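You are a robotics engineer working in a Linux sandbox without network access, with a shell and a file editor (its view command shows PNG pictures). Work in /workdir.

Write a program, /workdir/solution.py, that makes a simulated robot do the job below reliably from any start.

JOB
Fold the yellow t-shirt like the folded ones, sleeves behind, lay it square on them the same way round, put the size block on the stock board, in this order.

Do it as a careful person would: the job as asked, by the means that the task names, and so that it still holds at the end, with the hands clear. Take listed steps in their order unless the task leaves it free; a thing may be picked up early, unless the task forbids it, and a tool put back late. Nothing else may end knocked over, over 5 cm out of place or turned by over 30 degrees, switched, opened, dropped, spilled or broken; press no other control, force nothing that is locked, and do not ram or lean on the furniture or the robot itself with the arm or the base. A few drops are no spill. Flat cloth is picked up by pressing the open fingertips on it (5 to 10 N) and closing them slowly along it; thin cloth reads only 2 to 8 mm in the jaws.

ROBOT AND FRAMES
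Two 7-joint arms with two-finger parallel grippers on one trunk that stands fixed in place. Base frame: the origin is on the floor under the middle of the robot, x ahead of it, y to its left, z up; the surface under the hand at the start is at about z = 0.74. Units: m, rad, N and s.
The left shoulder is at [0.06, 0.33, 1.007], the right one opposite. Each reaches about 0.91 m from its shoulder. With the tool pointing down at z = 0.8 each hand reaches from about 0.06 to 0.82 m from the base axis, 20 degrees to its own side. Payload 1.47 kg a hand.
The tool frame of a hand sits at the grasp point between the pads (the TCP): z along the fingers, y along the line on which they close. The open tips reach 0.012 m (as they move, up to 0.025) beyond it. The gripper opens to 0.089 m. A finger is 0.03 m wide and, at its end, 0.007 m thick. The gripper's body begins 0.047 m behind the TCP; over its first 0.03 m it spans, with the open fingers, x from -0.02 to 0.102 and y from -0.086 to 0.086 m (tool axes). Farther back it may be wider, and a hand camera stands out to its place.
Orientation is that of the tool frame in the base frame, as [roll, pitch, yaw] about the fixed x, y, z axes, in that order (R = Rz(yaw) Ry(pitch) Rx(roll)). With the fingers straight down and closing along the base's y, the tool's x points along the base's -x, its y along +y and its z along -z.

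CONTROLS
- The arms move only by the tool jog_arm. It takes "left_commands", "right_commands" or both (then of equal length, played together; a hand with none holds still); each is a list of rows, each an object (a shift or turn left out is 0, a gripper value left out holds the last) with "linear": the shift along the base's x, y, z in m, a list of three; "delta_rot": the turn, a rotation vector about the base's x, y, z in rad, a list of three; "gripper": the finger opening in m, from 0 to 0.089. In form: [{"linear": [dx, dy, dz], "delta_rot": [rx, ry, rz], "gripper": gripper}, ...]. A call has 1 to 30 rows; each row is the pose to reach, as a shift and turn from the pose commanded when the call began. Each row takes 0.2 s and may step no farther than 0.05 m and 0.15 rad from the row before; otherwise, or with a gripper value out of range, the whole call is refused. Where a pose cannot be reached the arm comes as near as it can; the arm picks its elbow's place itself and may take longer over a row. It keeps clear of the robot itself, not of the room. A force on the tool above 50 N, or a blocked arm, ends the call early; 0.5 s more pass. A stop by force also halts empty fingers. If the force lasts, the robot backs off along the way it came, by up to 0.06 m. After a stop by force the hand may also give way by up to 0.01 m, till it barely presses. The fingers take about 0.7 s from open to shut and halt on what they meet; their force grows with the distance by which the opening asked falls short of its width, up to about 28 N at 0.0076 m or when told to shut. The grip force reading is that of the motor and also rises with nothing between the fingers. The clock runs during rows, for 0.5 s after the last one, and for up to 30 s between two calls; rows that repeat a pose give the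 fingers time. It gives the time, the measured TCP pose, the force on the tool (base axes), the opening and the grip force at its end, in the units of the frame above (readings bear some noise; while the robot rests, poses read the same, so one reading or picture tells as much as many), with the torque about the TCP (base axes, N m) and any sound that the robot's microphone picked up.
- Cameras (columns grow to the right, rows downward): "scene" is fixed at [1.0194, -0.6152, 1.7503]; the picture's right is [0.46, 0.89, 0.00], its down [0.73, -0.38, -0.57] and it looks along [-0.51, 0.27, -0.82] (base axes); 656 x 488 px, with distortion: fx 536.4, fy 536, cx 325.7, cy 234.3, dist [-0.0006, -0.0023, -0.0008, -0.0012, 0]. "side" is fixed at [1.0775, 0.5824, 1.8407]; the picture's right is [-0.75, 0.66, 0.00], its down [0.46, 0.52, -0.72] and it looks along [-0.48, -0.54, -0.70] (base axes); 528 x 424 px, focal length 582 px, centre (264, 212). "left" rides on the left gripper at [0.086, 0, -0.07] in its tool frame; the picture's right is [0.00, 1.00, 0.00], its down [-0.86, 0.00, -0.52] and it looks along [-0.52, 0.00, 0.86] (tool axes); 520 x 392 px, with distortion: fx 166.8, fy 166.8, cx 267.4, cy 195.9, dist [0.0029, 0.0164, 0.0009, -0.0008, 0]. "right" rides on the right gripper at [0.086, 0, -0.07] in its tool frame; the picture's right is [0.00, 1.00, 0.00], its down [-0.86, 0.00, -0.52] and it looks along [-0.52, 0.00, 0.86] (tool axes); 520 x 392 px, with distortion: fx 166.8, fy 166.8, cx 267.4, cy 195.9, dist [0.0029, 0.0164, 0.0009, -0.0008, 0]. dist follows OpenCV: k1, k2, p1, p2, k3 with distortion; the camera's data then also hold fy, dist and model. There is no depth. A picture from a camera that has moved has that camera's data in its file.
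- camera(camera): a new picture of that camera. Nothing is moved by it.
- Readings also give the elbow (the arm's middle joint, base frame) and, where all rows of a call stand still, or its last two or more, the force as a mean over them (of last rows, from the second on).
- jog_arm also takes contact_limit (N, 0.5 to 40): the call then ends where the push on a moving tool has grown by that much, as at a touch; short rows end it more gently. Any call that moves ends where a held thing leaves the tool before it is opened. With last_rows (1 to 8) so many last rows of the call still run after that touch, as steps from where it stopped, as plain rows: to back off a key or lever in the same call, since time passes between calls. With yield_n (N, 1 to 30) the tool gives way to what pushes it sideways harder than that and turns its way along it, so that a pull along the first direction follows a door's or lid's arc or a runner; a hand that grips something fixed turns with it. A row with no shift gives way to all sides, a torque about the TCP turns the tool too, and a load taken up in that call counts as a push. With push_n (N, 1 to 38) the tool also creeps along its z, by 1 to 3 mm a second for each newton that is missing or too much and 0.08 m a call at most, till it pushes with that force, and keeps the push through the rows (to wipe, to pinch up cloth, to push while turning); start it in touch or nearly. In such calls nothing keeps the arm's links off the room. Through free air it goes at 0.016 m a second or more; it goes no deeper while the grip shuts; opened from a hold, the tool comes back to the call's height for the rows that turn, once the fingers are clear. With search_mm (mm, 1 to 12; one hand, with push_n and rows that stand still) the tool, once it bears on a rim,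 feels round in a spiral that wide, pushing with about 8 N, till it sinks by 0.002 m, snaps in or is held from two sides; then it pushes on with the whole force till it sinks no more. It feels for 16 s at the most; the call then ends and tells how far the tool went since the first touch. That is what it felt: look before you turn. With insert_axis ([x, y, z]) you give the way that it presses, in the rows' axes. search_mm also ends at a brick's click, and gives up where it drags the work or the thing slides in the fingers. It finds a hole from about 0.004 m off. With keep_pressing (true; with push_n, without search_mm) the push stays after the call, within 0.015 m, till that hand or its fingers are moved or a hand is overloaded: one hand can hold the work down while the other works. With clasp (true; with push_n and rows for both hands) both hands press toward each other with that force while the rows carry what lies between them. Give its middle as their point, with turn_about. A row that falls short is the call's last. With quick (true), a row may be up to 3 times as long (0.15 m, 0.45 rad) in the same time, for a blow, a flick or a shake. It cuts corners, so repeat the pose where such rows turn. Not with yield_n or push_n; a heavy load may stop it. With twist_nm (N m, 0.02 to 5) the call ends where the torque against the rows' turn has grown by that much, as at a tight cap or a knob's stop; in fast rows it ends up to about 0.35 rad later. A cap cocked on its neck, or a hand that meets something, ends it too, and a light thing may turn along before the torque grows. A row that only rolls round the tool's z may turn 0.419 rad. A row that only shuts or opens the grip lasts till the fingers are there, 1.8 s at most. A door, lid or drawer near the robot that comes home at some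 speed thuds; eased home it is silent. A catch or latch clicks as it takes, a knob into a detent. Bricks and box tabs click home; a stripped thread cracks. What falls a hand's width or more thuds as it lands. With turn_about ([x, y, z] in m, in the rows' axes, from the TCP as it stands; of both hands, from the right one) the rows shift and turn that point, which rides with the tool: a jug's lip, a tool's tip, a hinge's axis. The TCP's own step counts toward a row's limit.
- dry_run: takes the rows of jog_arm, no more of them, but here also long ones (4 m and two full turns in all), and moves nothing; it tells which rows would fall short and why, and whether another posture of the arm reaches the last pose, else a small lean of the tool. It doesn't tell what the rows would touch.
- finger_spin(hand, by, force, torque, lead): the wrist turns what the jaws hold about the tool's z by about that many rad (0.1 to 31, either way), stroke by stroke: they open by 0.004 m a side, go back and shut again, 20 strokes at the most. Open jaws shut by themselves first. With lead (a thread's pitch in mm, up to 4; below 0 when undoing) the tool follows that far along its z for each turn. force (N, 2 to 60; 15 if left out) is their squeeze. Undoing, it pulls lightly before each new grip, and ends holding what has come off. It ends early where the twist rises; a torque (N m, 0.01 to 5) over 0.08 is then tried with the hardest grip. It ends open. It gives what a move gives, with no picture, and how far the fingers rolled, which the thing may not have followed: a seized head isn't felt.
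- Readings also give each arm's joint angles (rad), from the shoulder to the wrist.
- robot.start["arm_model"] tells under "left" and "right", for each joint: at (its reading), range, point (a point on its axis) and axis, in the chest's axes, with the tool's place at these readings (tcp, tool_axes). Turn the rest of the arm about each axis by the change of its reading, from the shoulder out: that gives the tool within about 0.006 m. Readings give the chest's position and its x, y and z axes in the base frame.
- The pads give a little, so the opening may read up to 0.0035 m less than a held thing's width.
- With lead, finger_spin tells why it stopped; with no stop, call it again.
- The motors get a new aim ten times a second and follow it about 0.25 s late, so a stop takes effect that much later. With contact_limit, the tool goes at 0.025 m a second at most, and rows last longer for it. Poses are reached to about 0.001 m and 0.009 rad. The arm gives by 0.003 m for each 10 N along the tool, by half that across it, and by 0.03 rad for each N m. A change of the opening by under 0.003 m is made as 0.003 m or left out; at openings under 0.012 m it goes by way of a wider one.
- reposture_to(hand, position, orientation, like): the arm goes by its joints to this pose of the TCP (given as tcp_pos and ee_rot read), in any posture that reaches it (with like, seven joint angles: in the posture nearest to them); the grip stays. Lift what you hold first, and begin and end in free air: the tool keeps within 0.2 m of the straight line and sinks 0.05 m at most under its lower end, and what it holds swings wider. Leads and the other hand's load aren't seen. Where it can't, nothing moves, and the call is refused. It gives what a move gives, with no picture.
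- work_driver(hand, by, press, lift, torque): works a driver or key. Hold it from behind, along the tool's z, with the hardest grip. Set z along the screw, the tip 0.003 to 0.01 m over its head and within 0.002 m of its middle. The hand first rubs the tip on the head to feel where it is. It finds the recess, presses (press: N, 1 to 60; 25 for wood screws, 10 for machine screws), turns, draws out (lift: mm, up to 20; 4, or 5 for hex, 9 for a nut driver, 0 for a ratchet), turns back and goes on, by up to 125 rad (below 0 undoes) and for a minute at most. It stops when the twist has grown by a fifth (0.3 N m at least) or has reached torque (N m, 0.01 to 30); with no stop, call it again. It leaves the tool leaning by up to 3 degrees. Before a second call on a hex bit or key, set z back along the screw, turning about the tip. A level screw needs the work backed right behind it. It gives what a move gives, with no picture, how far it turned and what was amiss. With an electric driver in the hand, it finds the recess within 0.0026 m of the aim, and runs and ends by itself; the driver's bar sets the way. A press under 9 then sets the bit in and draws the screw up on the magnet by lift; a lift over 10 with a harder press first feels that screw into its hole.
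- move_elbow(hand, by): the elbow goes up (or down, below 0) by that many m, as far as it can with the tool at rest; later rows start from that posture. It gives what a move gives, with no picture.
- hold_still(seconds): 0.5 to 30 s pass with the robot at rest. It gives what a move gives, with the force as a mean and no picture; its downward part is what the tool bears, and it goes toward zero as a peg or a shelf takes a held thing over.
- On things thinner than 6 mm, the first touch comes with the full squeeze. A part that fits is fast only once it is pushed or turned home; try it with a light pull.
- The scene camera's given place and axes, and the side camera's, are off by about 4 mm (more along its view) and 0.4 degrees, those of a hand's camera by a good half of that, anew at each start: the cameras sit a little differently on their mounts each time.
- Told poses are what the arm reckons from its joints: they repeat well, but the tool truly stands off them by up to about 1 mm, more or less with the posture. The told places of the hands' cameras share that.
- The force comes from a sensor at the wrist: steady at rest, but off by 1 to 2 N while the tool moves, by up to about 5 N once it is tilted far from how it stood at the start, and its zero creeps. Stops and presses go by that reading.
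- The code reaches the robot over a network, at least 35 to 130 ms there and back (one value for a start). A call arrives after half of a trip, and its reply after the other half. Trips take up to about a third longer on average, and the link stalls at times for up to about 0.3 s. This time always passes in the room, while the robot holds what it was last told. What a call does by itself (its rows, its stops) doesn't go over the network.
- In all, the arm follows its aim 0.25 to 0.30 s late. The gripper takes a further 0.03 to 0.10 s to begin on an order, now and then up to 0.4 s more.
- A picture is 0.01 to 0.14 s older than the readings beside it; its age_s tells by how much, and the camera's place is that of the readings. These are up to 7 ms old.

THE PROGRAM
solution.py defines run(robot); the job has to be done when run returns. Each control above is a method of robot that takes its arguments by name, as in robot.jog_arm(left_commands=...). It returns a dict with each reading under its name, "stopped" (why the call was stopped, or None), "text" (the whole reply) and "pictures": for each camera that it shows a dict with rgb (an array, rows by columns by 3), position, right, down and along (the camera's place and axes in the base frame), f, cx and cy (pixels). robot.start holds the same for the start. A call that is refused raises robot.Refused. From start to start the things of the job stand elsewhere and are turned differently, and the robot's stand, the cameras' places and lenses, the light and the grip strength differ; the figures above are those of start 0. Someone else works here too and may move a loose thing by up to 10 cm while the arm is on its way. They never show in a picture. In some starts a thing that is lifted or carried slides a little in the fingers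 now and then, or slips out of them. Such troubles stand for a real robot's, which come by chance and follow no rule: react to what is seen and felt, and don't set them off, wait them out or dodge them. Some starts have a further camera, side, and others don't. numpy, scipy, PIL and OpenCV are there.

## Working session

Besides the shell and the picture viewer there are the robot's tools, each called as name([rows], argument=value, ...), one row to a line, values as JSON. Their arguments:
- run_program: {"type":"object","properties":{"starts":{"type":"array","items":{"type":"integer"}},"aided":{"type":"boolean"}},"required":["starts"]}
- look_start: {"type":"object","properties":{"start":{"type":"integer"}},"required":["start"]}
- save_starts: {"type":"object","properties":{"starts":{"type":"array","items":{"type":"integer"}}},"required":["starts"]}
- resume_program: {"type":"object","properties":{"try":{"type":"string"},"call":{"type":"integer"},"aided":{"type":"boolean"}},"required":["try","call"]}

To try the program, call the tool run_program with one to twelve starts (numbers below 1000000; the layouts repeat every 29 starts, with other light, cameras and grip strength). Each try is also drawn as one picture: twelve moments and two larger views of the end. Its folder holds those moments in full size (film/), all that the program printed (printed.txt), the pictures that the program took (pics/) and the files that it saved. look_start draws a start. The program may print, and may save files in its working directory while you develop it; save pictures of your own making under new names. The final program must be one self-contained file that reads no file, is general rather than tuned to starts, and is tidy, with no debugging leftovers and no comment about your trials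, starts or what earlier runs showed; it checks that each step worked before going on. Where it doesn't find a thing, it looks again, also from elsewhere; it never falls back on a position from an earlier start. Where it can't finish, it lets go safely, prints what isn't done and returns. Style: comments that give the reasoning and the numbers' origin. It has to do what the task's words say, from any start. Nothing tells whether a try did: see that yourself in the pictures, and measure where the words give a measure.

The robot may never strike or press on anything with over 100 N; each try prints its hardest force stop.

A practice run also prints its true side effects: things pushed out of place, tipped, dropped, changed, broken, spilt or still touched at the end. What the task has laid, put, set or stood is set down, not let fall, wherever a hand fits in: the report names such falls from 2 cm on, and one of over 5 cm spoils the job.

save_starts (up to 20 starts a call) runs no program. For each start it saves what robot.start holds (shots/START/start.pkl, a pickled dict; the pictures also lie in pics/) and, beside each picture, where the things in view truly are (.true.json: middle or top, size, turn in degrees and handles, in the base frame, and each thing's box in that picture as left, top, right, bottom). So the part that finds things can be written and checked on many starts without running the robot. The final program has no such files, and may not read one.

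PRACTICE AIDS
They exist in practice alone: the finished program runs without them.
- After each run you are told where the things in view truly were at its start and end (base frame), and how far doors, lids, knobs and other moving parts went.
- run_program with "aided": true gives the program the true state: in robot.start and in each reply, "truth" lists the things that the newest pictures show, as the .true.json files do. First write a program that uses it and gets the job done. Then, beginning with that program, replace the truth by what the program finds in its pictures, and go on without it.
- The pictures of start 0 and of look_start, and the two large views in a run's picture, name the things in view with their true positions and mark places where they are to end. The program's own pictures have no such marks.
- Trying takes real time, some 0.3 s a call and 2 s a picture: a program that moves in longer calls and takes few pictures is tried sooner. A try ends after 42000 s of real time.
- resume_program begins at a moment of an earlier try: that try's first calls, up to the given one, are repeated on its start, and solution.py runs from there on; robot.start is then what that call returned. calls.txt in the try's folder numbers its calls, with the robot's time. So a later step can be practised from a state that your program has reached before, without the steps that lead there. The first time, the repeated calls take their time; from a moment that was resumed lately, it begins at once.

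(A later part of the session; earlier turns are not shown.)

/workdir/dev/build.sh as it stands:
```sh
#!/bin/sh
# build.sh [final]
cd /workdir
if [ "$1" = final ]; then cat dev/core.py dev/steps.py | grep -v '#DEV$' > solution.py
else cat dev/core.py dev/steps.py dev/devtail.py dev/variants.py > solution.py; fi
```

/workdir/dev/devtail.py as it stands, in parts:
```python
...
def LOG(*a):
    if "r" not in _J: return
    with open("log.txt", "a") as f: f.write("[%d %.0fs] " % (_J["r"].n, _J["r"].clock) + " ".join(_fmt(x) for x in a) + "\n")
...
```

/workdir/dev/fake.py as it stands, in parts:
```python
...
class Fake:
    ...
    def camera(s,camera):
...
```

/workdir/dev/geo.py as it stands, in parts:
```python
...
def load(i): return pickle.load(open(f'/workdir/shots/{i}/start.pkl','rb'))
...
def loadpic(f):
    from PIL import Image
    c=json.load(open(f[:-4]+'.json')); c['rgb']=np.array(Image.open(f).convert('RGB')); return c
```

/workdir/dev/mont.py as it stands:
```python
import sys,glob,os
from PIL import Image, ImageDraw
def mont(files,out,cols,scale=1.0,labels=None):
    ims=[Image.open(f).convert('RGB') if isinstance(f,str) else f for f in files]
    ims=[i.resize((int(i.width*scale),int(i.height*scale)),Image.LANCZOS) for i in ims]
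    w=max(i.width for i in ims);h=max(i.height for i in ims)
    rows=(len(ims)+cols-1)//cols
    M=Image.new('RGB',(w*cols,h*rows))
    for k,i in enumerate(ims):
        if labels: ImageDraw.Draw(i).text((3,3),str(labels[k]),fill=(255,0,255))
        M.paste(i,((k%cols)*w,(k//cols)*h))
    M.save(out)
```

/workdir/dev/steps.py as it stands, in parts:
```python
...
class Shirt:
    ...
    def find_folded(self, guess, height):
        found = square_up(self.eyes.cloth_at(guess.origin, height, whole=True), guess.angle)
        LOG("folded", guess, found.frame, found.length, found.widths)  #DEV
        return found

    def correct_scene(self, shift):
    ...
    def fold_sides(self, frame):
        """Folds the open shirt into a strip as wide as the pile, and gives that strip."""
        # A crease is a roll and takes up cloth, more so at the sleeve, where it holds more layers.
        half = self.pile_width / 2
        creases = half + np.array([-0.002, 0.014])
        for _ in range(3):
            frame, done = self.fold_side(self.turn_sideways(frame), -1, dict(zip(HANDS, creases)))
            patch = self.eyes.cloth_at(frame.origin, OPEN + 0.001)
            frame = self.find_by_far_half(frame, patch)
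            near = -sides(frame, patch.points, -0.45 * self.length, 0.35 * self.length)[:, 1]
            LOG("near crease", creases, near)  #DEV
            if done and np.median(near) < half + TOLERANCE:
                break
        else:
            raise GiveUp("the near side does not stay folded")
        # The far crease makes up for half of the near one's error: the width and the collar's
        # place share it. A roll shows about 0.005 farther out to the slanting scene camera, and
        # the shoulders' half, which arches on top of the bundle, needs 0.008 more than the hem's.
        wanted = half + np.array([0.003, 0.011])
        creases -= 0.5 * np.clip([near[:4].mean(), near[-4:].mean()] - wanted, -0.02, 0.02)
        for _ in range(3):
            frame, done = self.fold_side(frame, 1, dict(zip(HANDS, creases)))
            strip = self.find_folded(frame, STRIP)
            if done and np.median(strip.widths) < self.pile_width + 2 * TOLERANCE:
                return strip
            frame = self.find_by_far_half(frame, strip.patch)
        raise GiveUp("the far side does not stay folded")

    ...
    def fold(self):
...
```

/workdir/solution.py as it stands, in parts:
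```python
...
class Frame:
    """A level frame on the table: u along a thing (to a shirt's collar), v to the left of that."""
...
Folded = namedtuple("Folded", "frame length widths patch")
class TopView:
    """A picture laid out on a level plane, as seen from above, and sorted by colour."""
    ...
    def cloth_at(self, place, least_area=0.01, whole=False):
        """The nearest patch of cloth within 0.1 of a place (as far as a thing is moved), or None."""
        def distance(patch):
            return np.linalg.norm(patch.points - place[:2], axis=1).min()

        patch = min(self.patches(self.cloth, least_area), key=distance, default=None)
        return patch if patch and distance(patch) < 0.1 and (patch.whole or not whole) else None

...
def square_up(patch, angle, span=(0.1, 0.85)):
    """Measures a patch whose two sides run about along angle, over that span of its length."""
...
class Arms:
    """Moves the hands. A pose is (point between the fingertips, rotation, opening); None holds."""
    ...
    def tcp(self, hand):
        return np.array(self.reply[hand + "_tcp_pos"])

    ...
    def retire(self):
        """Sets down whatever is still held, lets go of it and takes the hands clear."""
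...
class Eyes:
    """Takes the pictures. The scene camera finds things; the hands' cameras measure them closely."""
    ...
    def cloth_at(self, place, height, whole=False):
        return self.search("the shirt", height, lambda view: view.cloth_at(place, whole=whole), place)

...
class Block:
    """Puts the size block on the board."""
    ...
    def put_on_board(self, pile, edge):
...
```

```bash
cd /workdir; cp dev/steps.py dev/steps_018.py; python3 - <<'EOF'
p='dev/steps.py'; s=open(p).read()
def rep(a,b):
    global s
    assert s.count(a)==1,a
    s=s.replace(a,b)
rep('''        # A crease is a roll and takes up cloth, more so at the sleeve, where it holds more layers.
        half = self.pile_width / 2
        creases = half + np.array([-0.002, 0.014])
''','''        # A crease is a roll and bulges some 0.007 beyond the line of a sharp fold. At the sleeve it
        # holds more layers, which take up 0.016 more cloth.
        half = self.pile_width / 2
        creases = half - 0.007 + np.array([0.0, 0.016])
''')
rep('''        # The far crease makes up for half of the near one's error: the width and the collar's
        # place share it. A roll shows about 0.005 farther out to the slanting scene camera, and
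        # the shoulders' half, which arches on top of the bundle, needs 0.008 more than the hem's.
        wanted = half + np.array([0.003, 0.011])
        creases -= 0.5 * np.clip([near[:4].mean(), near[-4:].mean()] - wanted, -0.02, 0.02)
''','''        # The far crease makes up for most of the near one's error; the rest may be the camera's.
        # A roll shows about 0.003 farther out to the slanting scene camera, and the shoulders'
        # half, which arches on top of the bundle, needs 0.006 more than the hem's.
        wanted = half + 0.003 + np.array([0.0, 0.006])
        creases -= 0.75 * np.clip([near[:4].mean(), near[-4:].mean()] - wanted, -0.02, 0.02)
''')
rep('''        found = square_up(self.eyes.cloth_at(guess.origin, height, whole=True), guess.angle)
        LOG("folded", guess, found.frame, found.length, found.widths)  #DEV
        return found
''','''        return square_up(self.eyes.cloth_at(guess.origin, height, whole=True), guess.angle)
''')
open(p,'w').write(s)
EOF
sh dev/build.sh final; diff dev/final_018.py solution.py; cp solution.py dev/final_019.py; python3 -c "import ast;ast.parse(open('solution.py').read())"; awk 'length>104' solution.py; head -20 dev/fake.py
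```

```text
746,747c746
<         found = square_up(self.eyes.cloth_at(guess.origin, height, whole=True), guess.angle)
<         return found
---
>         return square_up(self.eyes.cloth_at(guess.origin, height, whole=True), guess.angle)
845c844,845
<         # A crease is a roll and takes up cloth, more so at the sleeve, where it holds more layers.
---
>         # A crease is a roll and bulges some 0.007 beyond the line of a sharp fold. At the sleeve it
>         # holds more layers, which take up 0.016 more cloth.
847c847
<         creases = half + np.array([-0.002, 0.014])
---
>         creases = half - 0.007 + np.array([0.0, 0.016])
857,861c857,861
<         # The far crease makes up for half of the near one's error: the width and the collar's
<         # place share it. A roll shows about 0.005 farther out to the slanting scene camera, and
<         # the shoulders' half, which arches on top of the bundle, needs 0.008 more than the hem's.
<         wanted = half + np.array([0.003, 0.011])
<         creases -= 0.5 * np.clip([near[:4].mean(), near[-4:].mean()] - wanted, -0.02, 0.02)
---
>         # The far crease makes up for most of the near one's error; the rest may be the camera's.
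>         # A roll shows about 0.003 farther out to the slanting scene camera, and the shoulders'
>         # half, which arches on top of the bundle, needs 0.006 more than the hem's.
>         wanted = half + 0.003 + np.array([0.0, 0.006])
>         creases -= 0.75 * np.clip([near[:4].mean(), near[-4:].mean()] - wanted, -0.02, 0.02)
"""Stand-in for the robot with a crude cloth (points that slide and mirror) and flat-colour pictures: catches logic errors before a slow try."""
import sys,os,numpy as np,importlib.util,cv2
sys.path.insert(0,'/workdir/dev')
from geo import *; from kin import *
from PIL import Image
HALF=[(0,.167),(.272,.167),(.252,.207),(.343,.26),(.452,.055),(.434,0)]
POLY=np.array(HALF+[(u,-v) for u,v in HALF[-2::-1]])
def rect(c,size,yaw):
    a=np.radians(yaw); u=np.array([np.cos(a),np.sin(a)]); v=np.array([-u[1],u[0]])
    return np.array([np.array(c[:2])+su*u*size[0]/2+sv*v*size[1]/2 for su,sv in((1,1),(1,-1),(-1,-1),(-1,1))])
def rigid(A,B):
    A,B=np.array(A),np.array(B); a=0
    if len(A)>1: d,e=A[1]-A[0],B[1]-B[0]; a=np.arctan2(e[1],e[0])-np.arctan2(d[1],d[0])
    return a,A.mean(0),B.mean(0)
def apply(P,a,c0,c1): return (P-c0)@np.array([[np.cos(a),np.sin(a)],[-np.sin(a),np.cos(a)]])+c1
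class Fake:
    class Refused(Exception): pass
    def __init__(s,i):
        s.start=load(i); T=s.start['truth']=truth(i); s.S=dict(s.start); s.t=0; s.n=0; s.i=i; s.binlog={}
        s.arm={h:Arm(s.start,h) for h in('left','right')}; s.q={h:s.arm[h].q0.copy() for h in s.arm}
```

run_program(starts=[259,244,236,232,234,237,238,239,240,241,243,246])

```text
start 259: the program ran to its end; ended at 207 s after 122 calls; force stops 0; side effects: none; picture: runs/019_start259/film.png
truly, at the start (base frame, m): yellow t-shirt middle [0.669, -0.255, 0.742], its own corners (two of the hem, then the upper outer ends) [[0.904, -0.092, 0.742], [0.898, -0.425, 0.742], [0.55, -0.505, 0.743], [0.559, -0.001, 0.742]], the middle of its top edge [0.467, -0.252, 0.742], 100% lying open; size block middle [0.544, 0.118, 0.751], turned -62.0 degrees; stock board top [0.626, -0.668, 0.745], turned -87.0 degrees; folded yellow t-shirt middle [0.661, -0.665, 0.776], turned -87.0 degrees; stock board middle [0.626, -0.668, 0.742], turned -87.0 degrees; plywood shirt bin middle [0.821, 0.089, 0.765], turned -104.0 degrees; folded yellow t-shirt middle [0.671, -0.667, 0.755], turned -88.0 degrees
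truly, at the end (base frame, m): yellow t-shirt middle [0.65, -0.669, 0.797], its own corners (two of the hem, then the upper outer ends) [[0.745, -0.642, 0.796], [0.749, -0.698, 0.796], [0.67, -0.617, 0.796], [0.674, -0.714, 0.8]], the middle of its top edge [0.756, -0.67, 0.794], 27% lying open; size block middle [0.505, -0.679, 0.756], turned -175.0 degrees; stock board top [0.626, -0.668, 0.745], turned -87.0 degrees

start 244: the program ran to its end; ended at 193 s after 110 calls; force stops 0; side effects: none; picture: runs/019_start244/film.png
truly, at the start (base frame, m): yellow t-shirt middle [0.669, -0.256, 0.742], its own corners (two of the hem, then the upper outer ends) [[0.877, -0.061, 0.742], [0.921, -0.391, 0.742], [0.588, -0.521, 0.743], [0.523, -0.02, 0.742]], the middle of its top edge [0.468, -0.282, 0.742], 100% lying open; size block middle [0.526, 0.132, 0.751], turned -96.0 degrees; stock board top [0.63, -0.665, 0.745], turned -90.0 degrees; plywood shirt bin middle [0.773, 0.104, 0.765], turned -76.0 degrees
truly, at the end (base frame, m): yellow t-shirt middle [0.661, -0.669, 0.798], its own corners (two of the hem, then the upper outer ends) [[0.75, -0.648, 0.797], [0.745, -0.707, 0.797], [0.71, -0.637, 0.797], [0.689, -0.71, 0.805]], the middle of its top edge [0.77, -0.663, 0.788], 27% lying open; size block middle [0.509, -0.666, 0.756], turned -179.0 degrees; stock board top [0.63, -0.665, 0.745], turned -90.0 degrees

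start 236: the program ran to its end; ended at 208 s after 113 calls; force stops 0; side effects: none; picture: runs/019_start236/film.png
truly, at the start (base frame, m): yellow t-shirt middle [0.619, -0.256, 0.742], its own corners (two of the hem, then the upper outer ends) [[0.829, -0.062, 0.742], [0.869, -0.393, 0.742], [0.536, -0.52, 0.743], [0.475, -0.019, 0.742]], the middle of its top edge [0.418, -0.28, 0.742], 100% lying open; size block middle [0.49, 0.128, 0.751], turned -97.0 degrees; stock board top [0.578, -0.7, 0.745], turned -96.0 degrees; folded yellow t-shirt middle [0.614, -0.702, 0.776], turned -95.0 degrees; stock board middle [0.578, -0.7, 0.742], turned -96.0 degrees; folded yellow t-shirt middle [0.62, -0.711, 0.755], turned -96.0 degrees
truly, at the end (base frame, m): yellow t-shirt middle [0.602, -0.702, 0.799], its own corners (two of the hem, then the upper outer ends) [[0.695, -0.699, 0.801], [0.695, -0.734, 0.8], [0.604, -0.75, 0.796], [0.618, -0.754, 0.805]], the middle of its top edge [0.708, -0.725, 0.795], 26% lying open; size block middle [0.461, -0.694, 0.756], turned 176.0 degrees

start 232: the program ran to its end; ended at 201 s after 120 calls; force stops 0; side effects: none; picture: runs/019_start232/film.png
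truly, at the start (base frame, m): yellow t-shirt middle [0.632, -0.255, 0.742], its own corners (two of the hem, then the upper outer ends) [[0.401, -0.423, 0.742], [0.399, -0.09, 0.742], [0.745, -0.002, 0.743], [0.748, -0.507, 0.742]], the middle of its top edge [0.834, -0.254, 0.742], 100% lying open; size block middle [0.497, 0.145, 0.751], turned -95.0 degrees; stock board top [0.577, -0.686, 0.745], turned -97.0 degrees; folded yellow t-shirt middle [0.613, -0.688, 0.776], turned -96.0 degrees; stock board middle [0.577, -0.686, 0.742], turned -97.0 degrees; folded yellow t-shirt middle [0.619, -0.698, 0.755], turned -97.0 degrees; plywood shirt bin middle [0.704, 0.132, 0.765], turned -89.0 degrees
truly, at the end (base frame, m): yellow t-shirt middle [0.601, -0.683, 0.798], its own corners (two of the hem, then the upper outer ends) [[0.694, -0.667, 0.796], [0.69, -0.714, 0.803], [0.642, -0.669, 0.796], [0.621, -0.733, 0.8]], the middle of its top edge [0.707, -0.692, 0.791], 26% lying open; size block middle [0.455, -0.677, 0.756], turned -95.0 degrees; stock board top [0.577, -0.686, 0.745], turned -97.0 degrees

start 234: the program ran to its end; ended at 192 s after 110 calls; force stops 0; side effects: none; picture: runs/019_start234/film.png
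truly, at the start (base frame, m): yellow t-shirt middle [0.669, -0.155, 0.742], its own corners (two of the hem, then the upper outer ends) [[0.896, 0.018, 0.742], [0.905, -0.315, 0.742], [0.561, -0.411, 0.743], [0.547, 0.094, 0.742]], the middle of its top edge [0.467, -0.161, 0.742], 100% lying open; size block middle [0.533, 0.214, 0.751], turned -72.0 degrees; stock board top [0.63, -0.565, 0.745], turned -90.0 degrees; folded yellow t-shirt middle [0.666, -0.563, 0.776], turned -89.0 degrees; stock board middle [0.63, -0.565, 0.742], turned -90.0 degrees; folded yellow t-shirt middle [0.673, -0.568, 0.755], turned -91.0 degrees
truly, at the end (base frame, m): yellow t-shirt middle [0.655, -0.563, 0.797], its own corners (two of the hem, then the upper outer ends) [[0.743, -0.534, 0.796], [0.74, -0.592, 0.796], [0.699, -0.526, 0.796], [0.678, -0.607, 0.807]], the middle of its top edge [0.766, -0.555, 0.788], 27% lying open; size block middle [0.507, -0.563, 0.756], turned -179.0 degrees; stock board middle [0.63, -0.565, 0.742], turned -90.0 degrees; folded yellow t-shirt middle [0.666, -0.563, 0.776], turned -89.0 degrees

start 237: the program ran to its end; ended at 190 s after 109 calls; force stops 0; side effects: tee board was pushed out of place; picture: runs/019_start237/film.png
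truly, at the start (base frame, m): yellow t-shirt middle [0.682, -0.255, 0.742], its own corners (two of the hem, then the upper outer ends) [[0.444, -0.414, 0.742], [0.456, -0.081, 0.742], [0.805, -0.007, 0.743], [0.788, -0.512, 0.742]], the middle of its top edge [0.884, -0.262, 0.742], 100% lying open; size block middle [0.545, 0.134, 0.751], turned -92.0 degrees; stock board top [0.629, -0.693, 0.745], turned -84.0 degrees; stock board middle [0.629, -0.693, 0.742], turned -84.0 degrees
truly, at the end (base frame, m): yellow t-shirt middle [0.687, -0.754, 0.798], its own corners (two of the hem, then the upper outer ends) [[0.762, -0.691, 0.803], [0.789, -0.744, 0.791], [0.71, -0.712, 0.794], [0.737, -0.786, 0.801]], the middle of its top edge [0.777, -0.699, 0.794], 26% lying open; size block middle [0.51, -0.71, 0.751], turned -172.0 degrees; stock board top [0.667, -0.774, 0.745], turned -63.0 degrees

start 238: the program ran to its end; ended at 186 s after 110 calls; force stops 0; side effects: none; picture: runs/019_start238/film.png
truly, at the start (base frame, m): yellow t-shirt middle [0.682, -0.204, 0.742], its own corners (two of the hem, then the upper outer ends) [[0.465, -0.39, 0.742], [0.437, -0.058, 0.742], [0.775, 0.057, 0.743], [0.818, -0.446, 0.742]], the middle of its top edge [0.884, -0.187, 0.742], 100% lying open; size block middle [0.561, 0.154, 0.751], turned -84.0 degrees; stock board top [0.63, -0.645, 0.745], turned -77.0 degrees; folded yellow t-shirt middle [0.664, -0.635, 0.776], turned -76.0 degrees; stock board middle [0.63, -0.645, 0.742], turned -77.0 degrees; folded yellow t-shirt middle [0.674, -0.632, 0.755], turned -77.0 degrees
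truly, at the end (base frame, m): yellow t-shirt middle [0.657, -0.636, 0.798], its own corners (two of the hem, then the upper outer ends) [[0.738, -0.582, 0.796], [0.76, -0.649, 0.792], [0.673, -0.591, 0.796], [0.694, -0.67, 0.804]], the middle of its top edge [0.761, -0.598, 0.789], 28% lying open; size block middle [0.508, -0.671, 0.756], turned -166.0 degrees; stock board top [0.63, -0.645, 0.745], turned -77.0 degrees

start 239: the program ran to its end; ended at 190 s after 110 calls; force stops 0; side effects: none; picture: runs/019_start239/film.png
truly, at the start (base frame, m): yellow t-shirt middle [0.632, -0.255, 0.742], its own corners (two of the hem, then the upper outer ends) [[0.39, -0.407, 0.742], [0.411, -0.074, 0.742], [0.763, -0.011, 0.743], [0.73, -0.515, 0.742]], the middle of its top edge [0.834, -0.268, 0.742], 100% lying open; size block middle [0.482, 0.118, 0.751], turned -103.0 degrees; stock board top [0.58, -0.665, 0.745], turned -90.0 degrees; folded yellow t-shirt middle [0.616, -0.663, 0.776], turned -89.0 degrees; stock board middle [0.58, -0.665, 0.742], turned -90.0 degrees; folded yellow t-shirt middle [0.623, -0.668, 0.755], turned -91.0 degrees; plywood shirt bin middle [0.755, 0.131, 0.765], turned -91.0 degrees
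truly, at the end (base frame, m): yellow t-shirt middle [0.606, -0.665, 0.798], its own corners (two of the hem, then the upper outer ends) [[0.693, -0.648, 0.797], [0.698, -0.702, 0.796], [0.63, -0.622, 0.795], [0.638, -0.713, 0.8]], the middle of its top edge [0.713, -0.668, 0.789], 27% lying open; size block middle [0.458, -0.669, 0.756], turned -179.0 degrees; stock board top [0.58, -0.665, 0.745], turned -90.0 degrees

start 240: the program ran to its end; ended at 178 s after 110 calls; force stops 0; side effects: none; picture: runs/019_start240/film.png
truly, at the start (base frame, m): yellow t-shirt middle [0.632, -0.256, 0.742], its own corners (two of the hem, then the upper outer ends) [[0.384, -0.397, 0.742], [0.419, -0.066, 0.742], [0.772, -0.017, 0.743], [0.72, -0.519, 0.742]], the middle of its top edge [0.833, -0.277, 0.742], 100% lying open; size block middle [0.521, 0.153, 0.751], turned -118.0 degrees; stock board top [0.58, -0.665, 0.745], turned -90.0 degrees; plywood shirt bin middle [0.711, 0.14, 0.765], turned -87.0 degrees; folded yellow t-shirt middle [0.616, -0.663, 0.776], turned -89.0 degrees; stock board middle [0.58, -0.665, 0.742], turned -90.0 degrees; folded yellow t-shirt middle [0.623, -0.668, 0.755], turned -91.0 degrees
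truly, at the end (base frame, m): yellow t-shirt middle [0.609, -0.66, 0.797], its own corners (two of the hem, then the upper outer ends) [[0.7, -0.643, 0.796], [0.704, -0.704, 0.796], [0.638, -0.621, 0.798], [0.627, -0.702, 0.799]], the middle of its top edge [0.716, -0.663, 0.792], 28% lying open; size block middle [0.46, -0.672, 0.756], turned -179.0 degrees

start 241: the program ran to its end; ended at 205 s after 123 calls; force stops 0; side effects: none; picture: runs/019_start241/film.png
truly, at the start (base frame, m): yellow t-shirt middle [0.619, -0.256, 0.742], its own corners (two of the hem, then the upper outer ends) [[0.816, -0.049, 0.742], [0.878, -0.376, 0.742], [0.554, -0.526, 0.743], [0.459, -0.03, 0.742]], the middle of its top edge [0.42, -0.294, 0.742], 100% lying open; size block middle [0.525, 0.109, 0.751], turned -110.0 degrees; stock board top [0.58, -0.681, 0.745], turned -94.0 degrees; plywood shirt bin middle [0.756, 0.102, 0.765], turned -92.0 degrees; folded yellow t-shirt middle [0.616, -0.682, 0.776], turned -93.0 degrees; stock board middle [0.58, -0.681, 0.742], turned -94.0 degrees
truly, at the end (base frame, m): yellow t-shirt middle [0.607, -0.682, 0.797], its own corners (two of the hem, then the upper outer ends) [[0.698, -0.669, 0.796], [0.693, -0.717, 0.801], [0.647, -0.637, 0.796], [0.636, -0.724, 0.804]], the middle of its top edge [0.712, -0.682, 0.788], 27% lying open; size block middle [0.458, -0.676, 0.756], turned -3.0 degrees; stock board top [0.58, -0.681, 0.745], turned -94.0 degrees

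start 243: the program ran to its end; ended at 192 s after 112 calls; force stops 0; side effects: none; picture: runs/019_start243/film.png
truly, at the start (base frame, m): yellow t-shirt middle [0.619, -0.254, 0.742], its own corners (two of the hem, then the upper outer ends) [[0.87, -0.117, 0.742], [0.829, -0.448, 0.742], [0.475, -0.491, 0.743], [0.536, 0.01, 0.742]], the middle of its top edge [0.418, -0.23, 0.742], 100% lying open; size block middle [0.513, 0.14, 0.751], turned -96.0 degrees; stock board top [0.578, -0.681, 0.745], turned -91.0 degrees; folded yellow t-shirt middle [0.613, -0.68, 0.776], turned -90.0 degrees; stock board middle [0.578, -0.681, 0.742], turned -91.0 degrees; folded yellow t-shirt middle [0.621, -0.685, 0.755], turned -92.0 degrees
truly, at the end (base frame, m): yellow t-shirt middle [0.605, -0.682, 0.798], its own corners (two of the hem, then the upper outer ends) [[0.698, -0.662, 0.797], [0.69, -0.717, 0.799], [0.649, -0.645, 0.797], [0.625, -0.732, 0.803]], the middle of its top edge [0.715, -0.674, 0.789], 27% lying open; size block middle [0.457, -0.697, 0.756], turned -180.0 degrees; stock board top [0.578, -0.681, 0.745], turned -91.0 degrees

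start 246: the program ran to its end; ended at 191 s after 110 calls; force stops 0; side effects: none; picture: runs/019_start246/film.png
truly, at the start (base frame, m): yellow t-shirt middle [0.632, -0.254, 0.742], its own corners (two of the hem, then the upper outer ends) [[0.431, -0.457, 0.742], [0.375, -0.129, 0.742], [0.702, 0.014, 0.743], [0.788, -0.483, 0.742]], the middle of its top edge [0.831, -0.22, 0.742], 100% lying open; size block middle [0.489, 0.122, 0.751], turned -112.0 degrees; stock board top [0.578, -0.662, 0.745], turned -88.0 degrees; plywood shirt bin middle [0.73, 0.155, 0.765], turned -90.0 degrees; folded yellow t-shirt middle [0.613, -0.659, 0.776], turned -88.0 degrees; stock board middle [0.578, -0.662, 0.742], turned -88.0 degrees; folded yellow t-shirt middle [0.623, -0.662, 0.755], turned -89.0 degrees
truly, at the end (base frame, m): yellow t-shirt middle [0.606, -0.669, 0.797], its own corners (two of the hem, then the upper outer ends) [[0.695, -0.643, 0.796], [0.697, -0.699, 0.796], [0.628, -0.632, 0.796], [0.634, -0.714, 0.8]], the middle of its top edge [0.715, -0.662, 0.788], 27% lying open; size block middle [0.457, -0.666, 0.756], turned -177.0 degrees; stock board top [0.578, -0.662, 0.745], turned -88.0 degrees
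```

View /workdir/runs/019_start237/film.png

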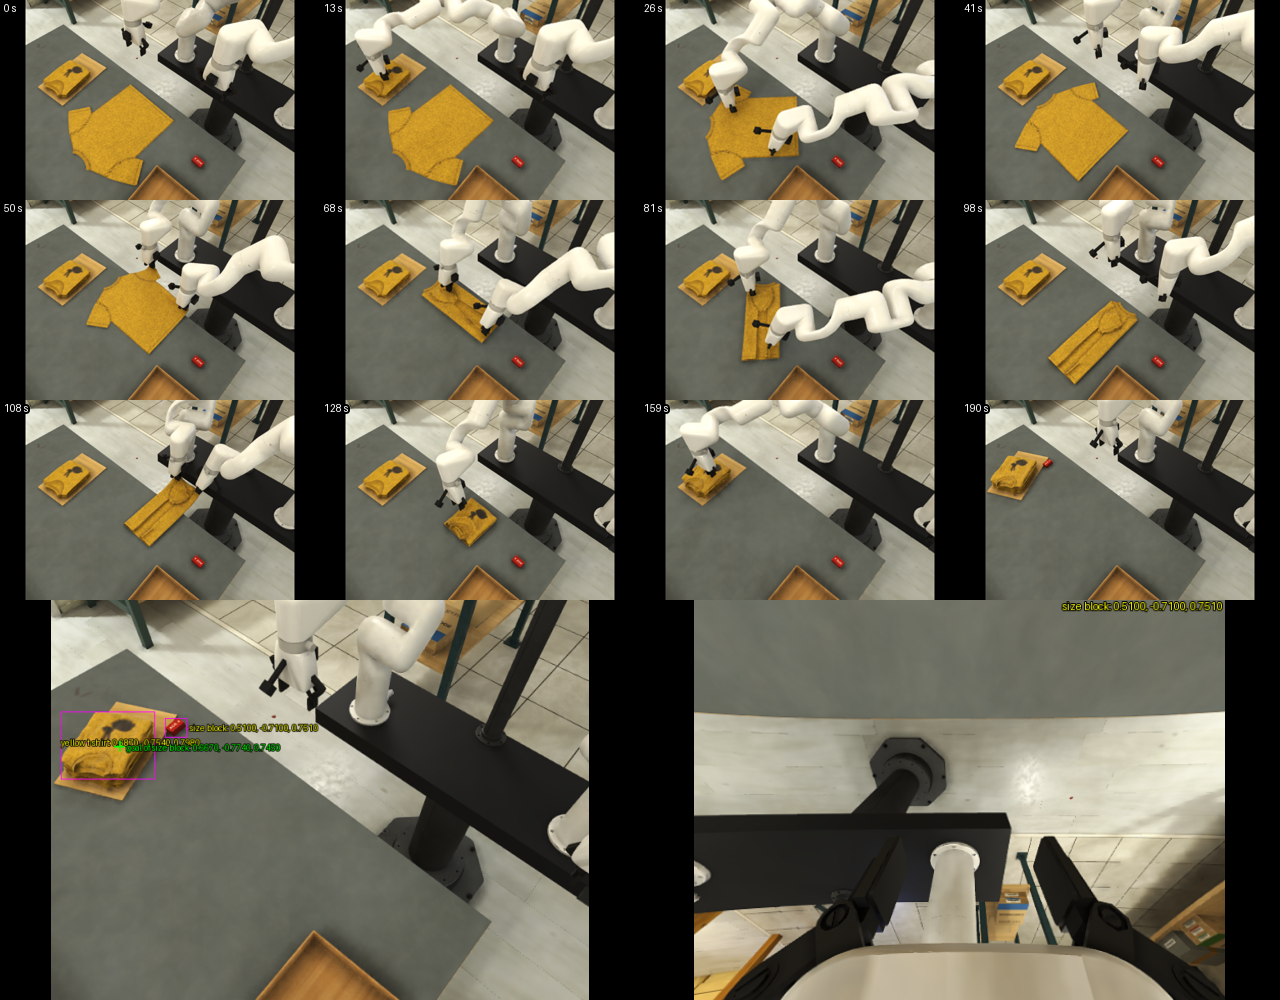

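```bash
cd /workdir; for d in runs/019_*; do echo "== $d $(cat $d/printed.txt)"; done; tail -32 runs/019_start237/calls.txt | cut -c1-260; ls runs/019_start237/pics | grep -v json | tr '\n' ' '; python3 dev/margins.py 019
```

```text
== runs/019_start232 
== runs/019_start234 
== runs/019_start236 
== runs/019_start237 
== runs/019_start238 
== runs/019_start239 
== runs/019_start240 
== runs/019_start241 
== runs/019_start243 
== runs/019_start244 
== runs/019_start246 
== runs/019_start259 
78 126.1 s camera
79 127.8 s jog_arm
80 127.9 s camera
81 129.3 s jog_arm
82 131.8 s jog_arm
83 136.8 s jog_arm
84 139.6 s jog_arm
85 141.8 s jog_arm
86 143.5 s jog_arm
87 150.2 s jog_arm
88 156.8 s jog_arm
89 159.3 s jog_arm
90 161.8 s jog_arm
91 161.8 s camera
92 163.6 s jog_arm
93 163.7 s camera
94 165.4 s jog_arm
95 165.5 s camera
96 169.2 s jog_arm
97 169.3 s camera
98 171.4 s jog_arm
99 171.6 s camera
100 172.6 s jog_arm
101 174.7 s jog_arm
102 175.7 s jog_arm
103 180.8 s jog_arm
104 182.1 s jog_arm
105 183.8 s jog_arm
106 186.2 s jog_arm
107 186.3 s camera
108 188.0 s jog_arm
109 190.3 s jog_arm
000_left.png 000_right.png 000_scene.png 000_side.png 001_scene.png 002_scene.png 006_scene.png 012_right.png 015_scene.png 021_scene.png 023_scene.png 029_scene.png 031_left.png 032_right.png 033_scene.png 038_scene.png 043_scene.png 045_left.png 046_right.png 047_scene.png 054_scene.png 056_scene.png 062_scene.png 064_scene.png 070_scene.png 072_left.png 073_right.png 074_scene.png 079_scene.png 084_scene.png 087_right.png 090_right.png 092_scene.png 106_right.png 108_right.png 110_scene.png 112_right.png 114_right.png 124_right.png           pile L W | bundle dL dW(max) dW(med) | stack: far near left right | turn
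019 232  223 185 |  -0  -0 -10 |  -3   2   5  -4 | -0.7
019 234  222 184 |   3  14   6 |   0   0   5   9 | -1.5
019 236  221 185 |  -5  -4 -11 |  -0  -1   4   3 | -5.2
019 237  223 184 | -10   5  -3 |  -1  -1   6  -3 |  0.3
019 238  223 184 | -14   8   4 |   1  -3   7   5 |  2.0
019 239  221 184 |  -0  11  -2 |  -1  -1   4   5 | -2.1
019 240  226 187 | -10  10   2 |   2  -4  14   7 | -5.1
019 241  224 186 |  -4   7   3 |   0  -3   7   2 |  0.9
019 243  224 186 |   2   2   1 |   2  -2   1   7 | -2.0
019 244  223 184 |   2   9   5 |   8  -4  -1  15 | -2.2
019 246  222 185 |  -8  10   4 |   3  -4  -2  16 | -1.6
019 259  224 185 |  -6   3  -0 |  -1  -0   0   6 | -2.2
mean [222.9 184.9  -4.3   6.2  -0.    0.9  -1.7   4.1   5.6  -1.6]
sd   [1.3 0.9 5.4 4.9 5.4 2.6 1.9 4.2 5.8 2. ]
```

```bash
cd /workdir; python3 - <<'EOF'
import sys; sys.path.insert(0,'dev')
from mont import mont
from PIL import Image
import json
d='runs/019_start237/pics/'
fs=['108_right','112_right','114_right','124_right']
ims=[Image.open(d+f+'.png').resize((780,588),Image.LANCZOS) for f in fs]
mont(ims,'dev/m2.png',2,labels=fs)
for f in fs: print(f,json.load(open(d+f+'.json')))
EOF
ls runs/019_start237/film; for s in 238 234 246; do tail -14 runs/019_start$s/calls.txt | tr '\n' '|'; echo; done
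```

```text
108_right {'position': [0.5467, -0.6987, 1.0792], 'right': [-0.6025, -0.7982, -0.0048], 'down': [-0.7585, 0.5706, 0.3147], 'along': [-0.2485, 0.1933, -0.9491], 'f': 166.8, 'cx': 267.4, 'cy': 195.9, 'fy': 166.8, 'dist': [0.0029, 0.0164, 0.0009, -0.0008, 0], 'model': 'radial', 'age_s': 0.113}
112_right {'position': [0.5377, 0.1402, 0.9806], 'right': [0.6992, -0.7149, -0.0042], 'down': [-0.6791, -0.6658, 0.3091], 'along': [-0.2237, -0.2133, -0.9511], 'f': 166.8, 'cx': 267.4, 'cy': 195.9, 'fy': 166.8, 'dist': [0.0029, 0.0164, 0.0009, -0.0008, 0], 'model': 'radial', 'age_s': 0.135}
114_right {'position': [0.5462, 0.1772, 0.9255], 'right': [0.9992, -0.0401, 0.0065], 'down': [-0.0405, -0.9809, 0.1899], 'along': [-0.0013, -0.1901, -0.9818], 'f': 166.8, 'cx': 267.4, 'cy': 195.9, 'fy': 166.8, 'dist': [0.0029, 0.0164, 0.0009, -0.0008, 0], 'model': 'radial', 'age_s': 0.113}
124_right {'position': [0.5046, -0.7084, 1.0204], 'right': [-0.6482, -0.7615, -0.0052], 'down': [-0.7254, 0.6153, 0.3085], 'along': [-0.2317, 0.2037, -0.9512], 'f': 166.8, 'cx': 267.4, 'cy': 195.9, 'fy': 166.8, 'dist': [0.0029, 0.0164, 0.0009, -0.0008, 0], 'model': 'radial', 'age_s': 0.123}
00_0s.png
01_13s.png
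02_26s.png
03_41s.png
04_50s.png
05_68s.png
06_81s.png
07_98s.png
08_108s.png
09_128s.png
10_159s.png
11_190s.png
97 162.7 s jog_arm|98 162.7 s camera|99 164.8 s jog_arm|100 164.8 s camera|101 166.5 s jog_arm|102 168.5 s jog_arm|103 170.3 s jog_arm|104 175.4 s jog_arm|105 177.2 s jog_arm|106 179.6 s jog_arm|107 182.4 s jog_arm|108 182.5 s camera|109 184.2 s jog_arm|110 186.4 s jog_arm|
97 169.2 s jog_arm|98 169.4 s camera|99 172.4 s jog_arm|100 172.5 s camera|101 173.5 s jog_arm|102 175.5 s jog_arm|103 176.6 s jog_arm|104 182.2 s jog_arm|105 184.0 s jog_arm|106 186.5 s jog_arm|107 188.3 s jog_arm|108 188.4 s camera|109 190.1 s jog_arm|110 191.7 s jog_arm|
97 168.0 s jog_arm|98 168.2 s camera|99 170.8 s jog_arm|100 170.9 s camera|101 172.0 s jog_arm|102 174.0 s jog_arm|103 175.6 s jog_arm|104 181.2 s jog_arm|105 183.1 s jog_arm|106 185.5 s jog_arm|107 187.3 s jog_arm|108 187.4 s camera|109 189.1 s jog_arm|110 191.3 s jog_arm|
```

View /workdir/dev/m2.png

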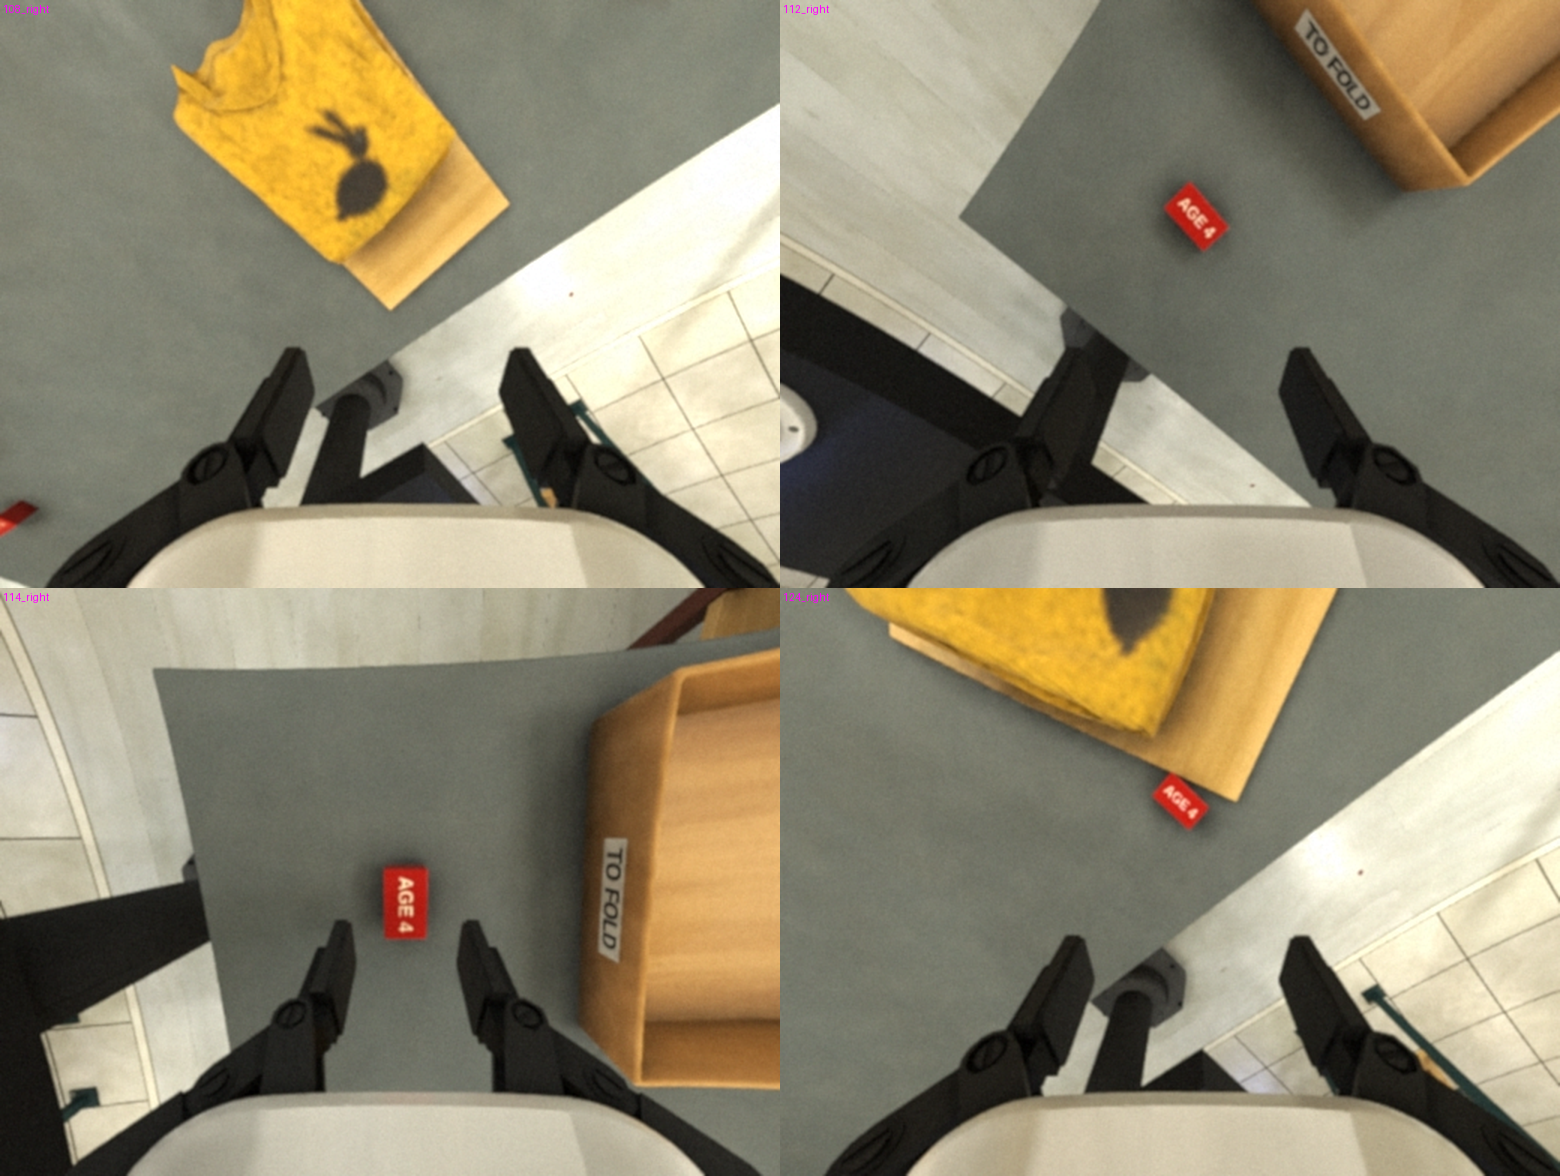

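```bash
cd /workdir; cat dev/devtail.py; echo ------; cat dev/variants.py; echo -----; grep -n "DEV" dev/core.py dev/steps.py | head -40; sed -n 88,100p runs/019_start237/calls.txt; head -3 runs/019_start237/calls.txt; python3 - <<'EOF'
import json
T=json.load(open('/workdir/shots/105/pics/000_scene.true.json')) if __import__('os').path.exists('/workdir/shots/105/pics/000_scene.true.json') else None
print(T)
EOF
```

```text
import os, re, time, traceback
V = {}
_T0 = time.time()
_J = {}
def _fmt(x):
    if isinstance(x, Frame): return "F(%.3f,%.3f,%.1f)" % (*x.origin[:2], x.angle)
    if isinstance(x, dict): return str({k: _fmt(v) for k, v in x.items()})
    if isinstance(x, (np.ndarray, tuple, list)) and len(x) and not isinstance(x[0], str): return str(np.round(np.array(x, float), 3).tolist()).replace(" ", "")
    if isinstance(x, (float, np.floating)): return "%.3f" % x
    return str(x)
def LOG(*a):
    if "r" not in _J: return
    with open("log.txt", "a") as f: f.write("[%d %.0fs] " % (_J["r"].n, _J["r"].clock) + " ".join(_fmt(x) for x in a) + "\n")
def STATE(tag):
    A = _J["arms"]
    LOG(tag, *["%s %s F%s w%.4f" % (h[0], _fmt(A.tip(h)), np.round(A.reply[h + "_wrist_force"]).astype(int).tolist(), A.width(h)) for h in HANDS])
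def TRUTH(tag):
    for t in _J["r"].truth or []:
        if t["name"] == "yellow t-shirt": LOG("TRUTH", tag, str({k: v for k, v in t.items() if k != "name"}))
        elif t["name"].startswith("folded"): LOG("truth", tag, t["centre"], t["yaw"])
class Counted:
    def __init__(s, r): s.r, s.n, s.clock, s.start, s.Refused, s.truth = r, 0, 0, r.start, r.Refused, None
    def __getattr__(s, k):
        def call(**kw):
            out = getattr(s.r, k)(**kw); s.n += 1; s.clock = out.get("clock", s.clock); s.truth = out.get("truth", s.truth); return out
        return call
def JOINTS(A, ends):
    with open("joints.txt", "a") as f: f.write("%d " % _J["r"].n + " ".join("%s %s y%d %s" % (h[0], _fmt(A.tip(h)), yaw_of(A.rot(h)), np.round(A.reply[h + "_joint angles"], 1).tolist()) for h in HANDS) + "\n")
    if A.reply["stopped"]: LOG("STOP", A.reply["stopped"][:110])
    for hand, end in ends.items():
        if np.linalg.norm(A.tcp(hand) - end) > 0.011 and not A.reply["stopped"]: LOG("ASTRAY", hand, end, A.tcp(hand), [l[:200] for l in A.reply["text"].split("\n") if "reach" in l or "short" in l or "meet" in l].__repr__())
def FINISH():
    _J["eyes"].picture("scene"); TRUTH("end")
    LOG("end real", time.time() - _T0)
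def SETUP(robot):
    _J["r"] = robot = Counted(robot)
    m = re.search(r"(\d+)$", os.getcwd()); start = int(m.group(1)) if m else -1
    variants(ORDER.index(start) if start in ORDER else 0)
    LOG(start, start % 29, str(V))
    return robot
------

ORDER = [84, 43, 39, 44, 61, 64, 50, 70, 46, 45, 57, 34]
def variants(k):
    pass
-----
dev/core.py:236:    LOG("   match", frame, len(gaps), np.percentile(gaps, [50, 90, 100]))  #DEV
dev/core.py:378:            ends = {}  #DEV
dev/core.py:387:                ends[hand] = tip - rot[:, 2] * tip_length(opening)  #DEV
dev/core.py:389:            JOINTS(self, ends)  #DEV
dev/core.py:447:            LOG("REPOSTURE", hand, self.reply["stopped"])  #DEV
dev/core.py:449:            LOG("REPOSTURE refused", hand)  #DEV
dev/core.py:540:                LOG("SEARCH", what, hand, place)  #DEV
dev/core.py:558:        LOG("outside", (cKDTree(before.points).query(now.outline)[0] > 0.01).mean(), now.area / before.area)  #DEV
dev/steps.py:42:        STATE("slid %.1f" % push)  #DEV
dev/steps.py:82:            STATE("pinched")  #DEV
dev/steps.py:116:        STATE("folded over")  #DEV
dev/steps.py:159:        LOG("survey", frame, self.length, self.sleeve, self.hem, self.edge)  #DEV
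dev/steps.py:169:            STATE("touched %.4f" % self.pile_height)  #DEV
dev/steps.py:181:        LOG("pile", self.pile.frame, self.pile.length, self.pile_width)  #DEV
dev/steps.py:228:        LOG("stroke", lead, min(product(range(165, 300, 5), range(0, 90, 5)), key=cost), min(map(cost, product(range(165, 300, 5), range(0, 90, 5)))))  #DEV
dev/steps.py:268:                LOG("hover", hand, (seen.origin - frame.origin)[:2] * 1000, shifts[-1][:2] * 1000)  #DEV
dev/steps.py:305:            LOG("near crease", creases, near)  #DEV
dev/steps.py:340:            LOG("strip spot", u)  #DEV
dev/steps.py:371:        LOG("shoulders", rough, corners)  #DEV
dev/steps.py:391:        LOG("hem", hem, middle, top, centre, held)  #DEV
dev/steps.py:440:        STATE("laid")  #DEV
dev/steps.py:467:            LOG("BUNDLE", bundle.frame, bundle.length, bundle.widths); TRUTH("bundle")  #DEV
dev/steps.py:485:        top = square_up(patch, pile.frame.angle)  #DEV
dev/steps.py:486:        LOG("ON PILE", pile.frame.local(top.frame.origin), top.frame.angle - pile.frame.angle, top.length, top.widths); TRUTH("on pile")  #DEV
dev/steps.py:489:        LOG("off", off, len(top.patch.holes), len(pile.patch.holes), len(top.patch.holes) and apart(top.patch.holes.mean(0), pile.patch.holes.mean(0)))  #DEV
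dev/steps.py:523:            LOG("spot", view.xy[best], room[best])  #DEV
dev/steps.py:557:        LOG("block", centre, size, angle, [c[0] for c in choices])  #DEV
dev/steps.py:578:        STATE("block gripped")  #DEV
dev/steps.py:595:        STATE("block set")  #DEV
dev/steps.py:613:                LOG("block now", near_board)  #DEV
dev/steps.py:623:    robot = SETUP(robot)  #DEV
dev/steps.py:627:    _J.update(arms=arms, eyes=eyes)  #DEV
dev/steps.py:635:            LOG(traceback.format_exc())  #DEV
dev/steps.py:642:    FINISH()  #DEV
88 156.8 s jog_arm
89 159.3 s jog_arm
90 161.8 s jog_arm
91 161.8 s camera
92 163.6 s jog_arm
93 163.7 s camera
94 165.4 s jog_arm
95 165.5 s camera
96 169.2 s jog_arm
97 169.3 s camera
98 171.4 s jog_arm
99 171.6 s camera
100 172.6 s jog_arm
1 0.1 s camera
2 0.3 s camera
3 1.4 s jog_arm
{'time_s': 0.0, 'things': [{'name': 'yellow t-shirt', 'centre': [0.632, -0.255, 0.742], 'corners': [[0.407, -0.08, 0.742], [0.394, -0.412, 0.742], [0.737, -0.512, 0.742], [0.756, -0.008, 0.743]], 'top_z': 0.748, 'own_corners': [[0.394, -0.412, 0.742], [0.407, -0.08, 0.742], [0.756, -0.008, 0.743], [0.737, -0.512, 0.742]], 'lies_open': 1.0, 'neck': [0.834, -0.263, 0.742], 'box': [294, 206, 576, 410]}, {'name': 'size block', 'centre': [0.479, 0.115, 0.751], 'size': [0.05, 0.03, 0.022], 'yaw': -87.0, 'tilt': 0, 'foot_top_z': [0.74, 0.762], 'box': [507, 184, 534, 206]}, {'name': 'stock board', 'top': [0.58, -0.697, 0.745], 'size': [0.2, 0.32], 'yaw': -92.0}]}
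```

```bash
cd /workdir; cat > dev/resume_tail.py <<'EOF'


# ---- practice only: the block step alone, from a resumed moment
import pickle
def run(robot):
    model = pickle.load(open("/workdir/shots/105/start.pkl", "rb"))["arm_model"] if False else MODEL
    first = robot.hold_still(seconds=0.5) if "right_tcp_pos" not in robot.start else robot.start
    class Logged:
        Refused = robot.Refused
        start = {**first, "arm_model": model}
        def __getattr__(s, k):
            def call(**kw):
                out = getattr(robot, k)(**kw)
                block = [(t["centre"], t.get("tilt"), t["yaw"]) for t in out.get("truth") or [] if t["name"] == "size block"]
                board = [(t.get("top"), t["yaw"]) for t in out.get("truth") or [] if t["name"] == "stock board"]
                print(k, out.get("clock"), out.get("right_tcp_pos"), out.get("right_width"), out.get("right_wrist_force"), out["stopped"], block, board[:1])
                if k == "jog_arm" and out["right_width"] < 0.04 and PEEK:
                    o = robot.camera(camera="right")
                    print("   peek", [(t["name"], t.get("centre", t.get("top")), t.get("tilt"), t["yaw"]) for t in o.get("truth") or [] if t["name"] in ("size block", "stock board")])
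                return out
            return call
    arms = Arms(Logged()); eyes = Eyes(arms)
    place = arms.tcp("right"); 
    pile = Folded(Frame(*PILE), 0.223, None, None)
    Block(arms, eyes).put_on_board(pile, EDGE)
    arms.retire()
EOF
python3 - <<'EOF'
import pickle,sys,glob,importlib.util,numpy as np
sys.path.insert(0,'/workdir/dev')
from geo import *
sp=importlib.util.spec_from_file_location('sol','/workdir/dev/final_019.py'); m=importlib.util.module_from_spec(sp); sp.loader.exec_module(m)
M=pickle.load(open('/workdir/shots/105/start.pkl','rb'))['arm_model']
M={h:{k:np.array(M[h][k]).tolist() for k in('point','axis')} for h in('left','right')}
c=loadpic('/workdir/runs/019_start237/pics/087_right.png'); p=np.array(c['position']); pile=m.square_up(m.TopView(c,0.035,p,0.25).cloth_at(p),0,(0.1,0.75))
open('/workdir/dev/resume_vals.py','w').write(f"\nMODEL={M!r}\nPILE=({pile.frame.origin.tolist()},{pile.frame.angle})\nEDGE=0.42\nPEEK=True\n")
print(pile.frame.origin,pile.frame.angle)
EOF
cat dev/final_019.py dev/resume_tail.py dev/resume_vals.py > solution.py
```

```text
[ 0.65675114 -0.68416864  0.74      ] 7.664698732257087
```

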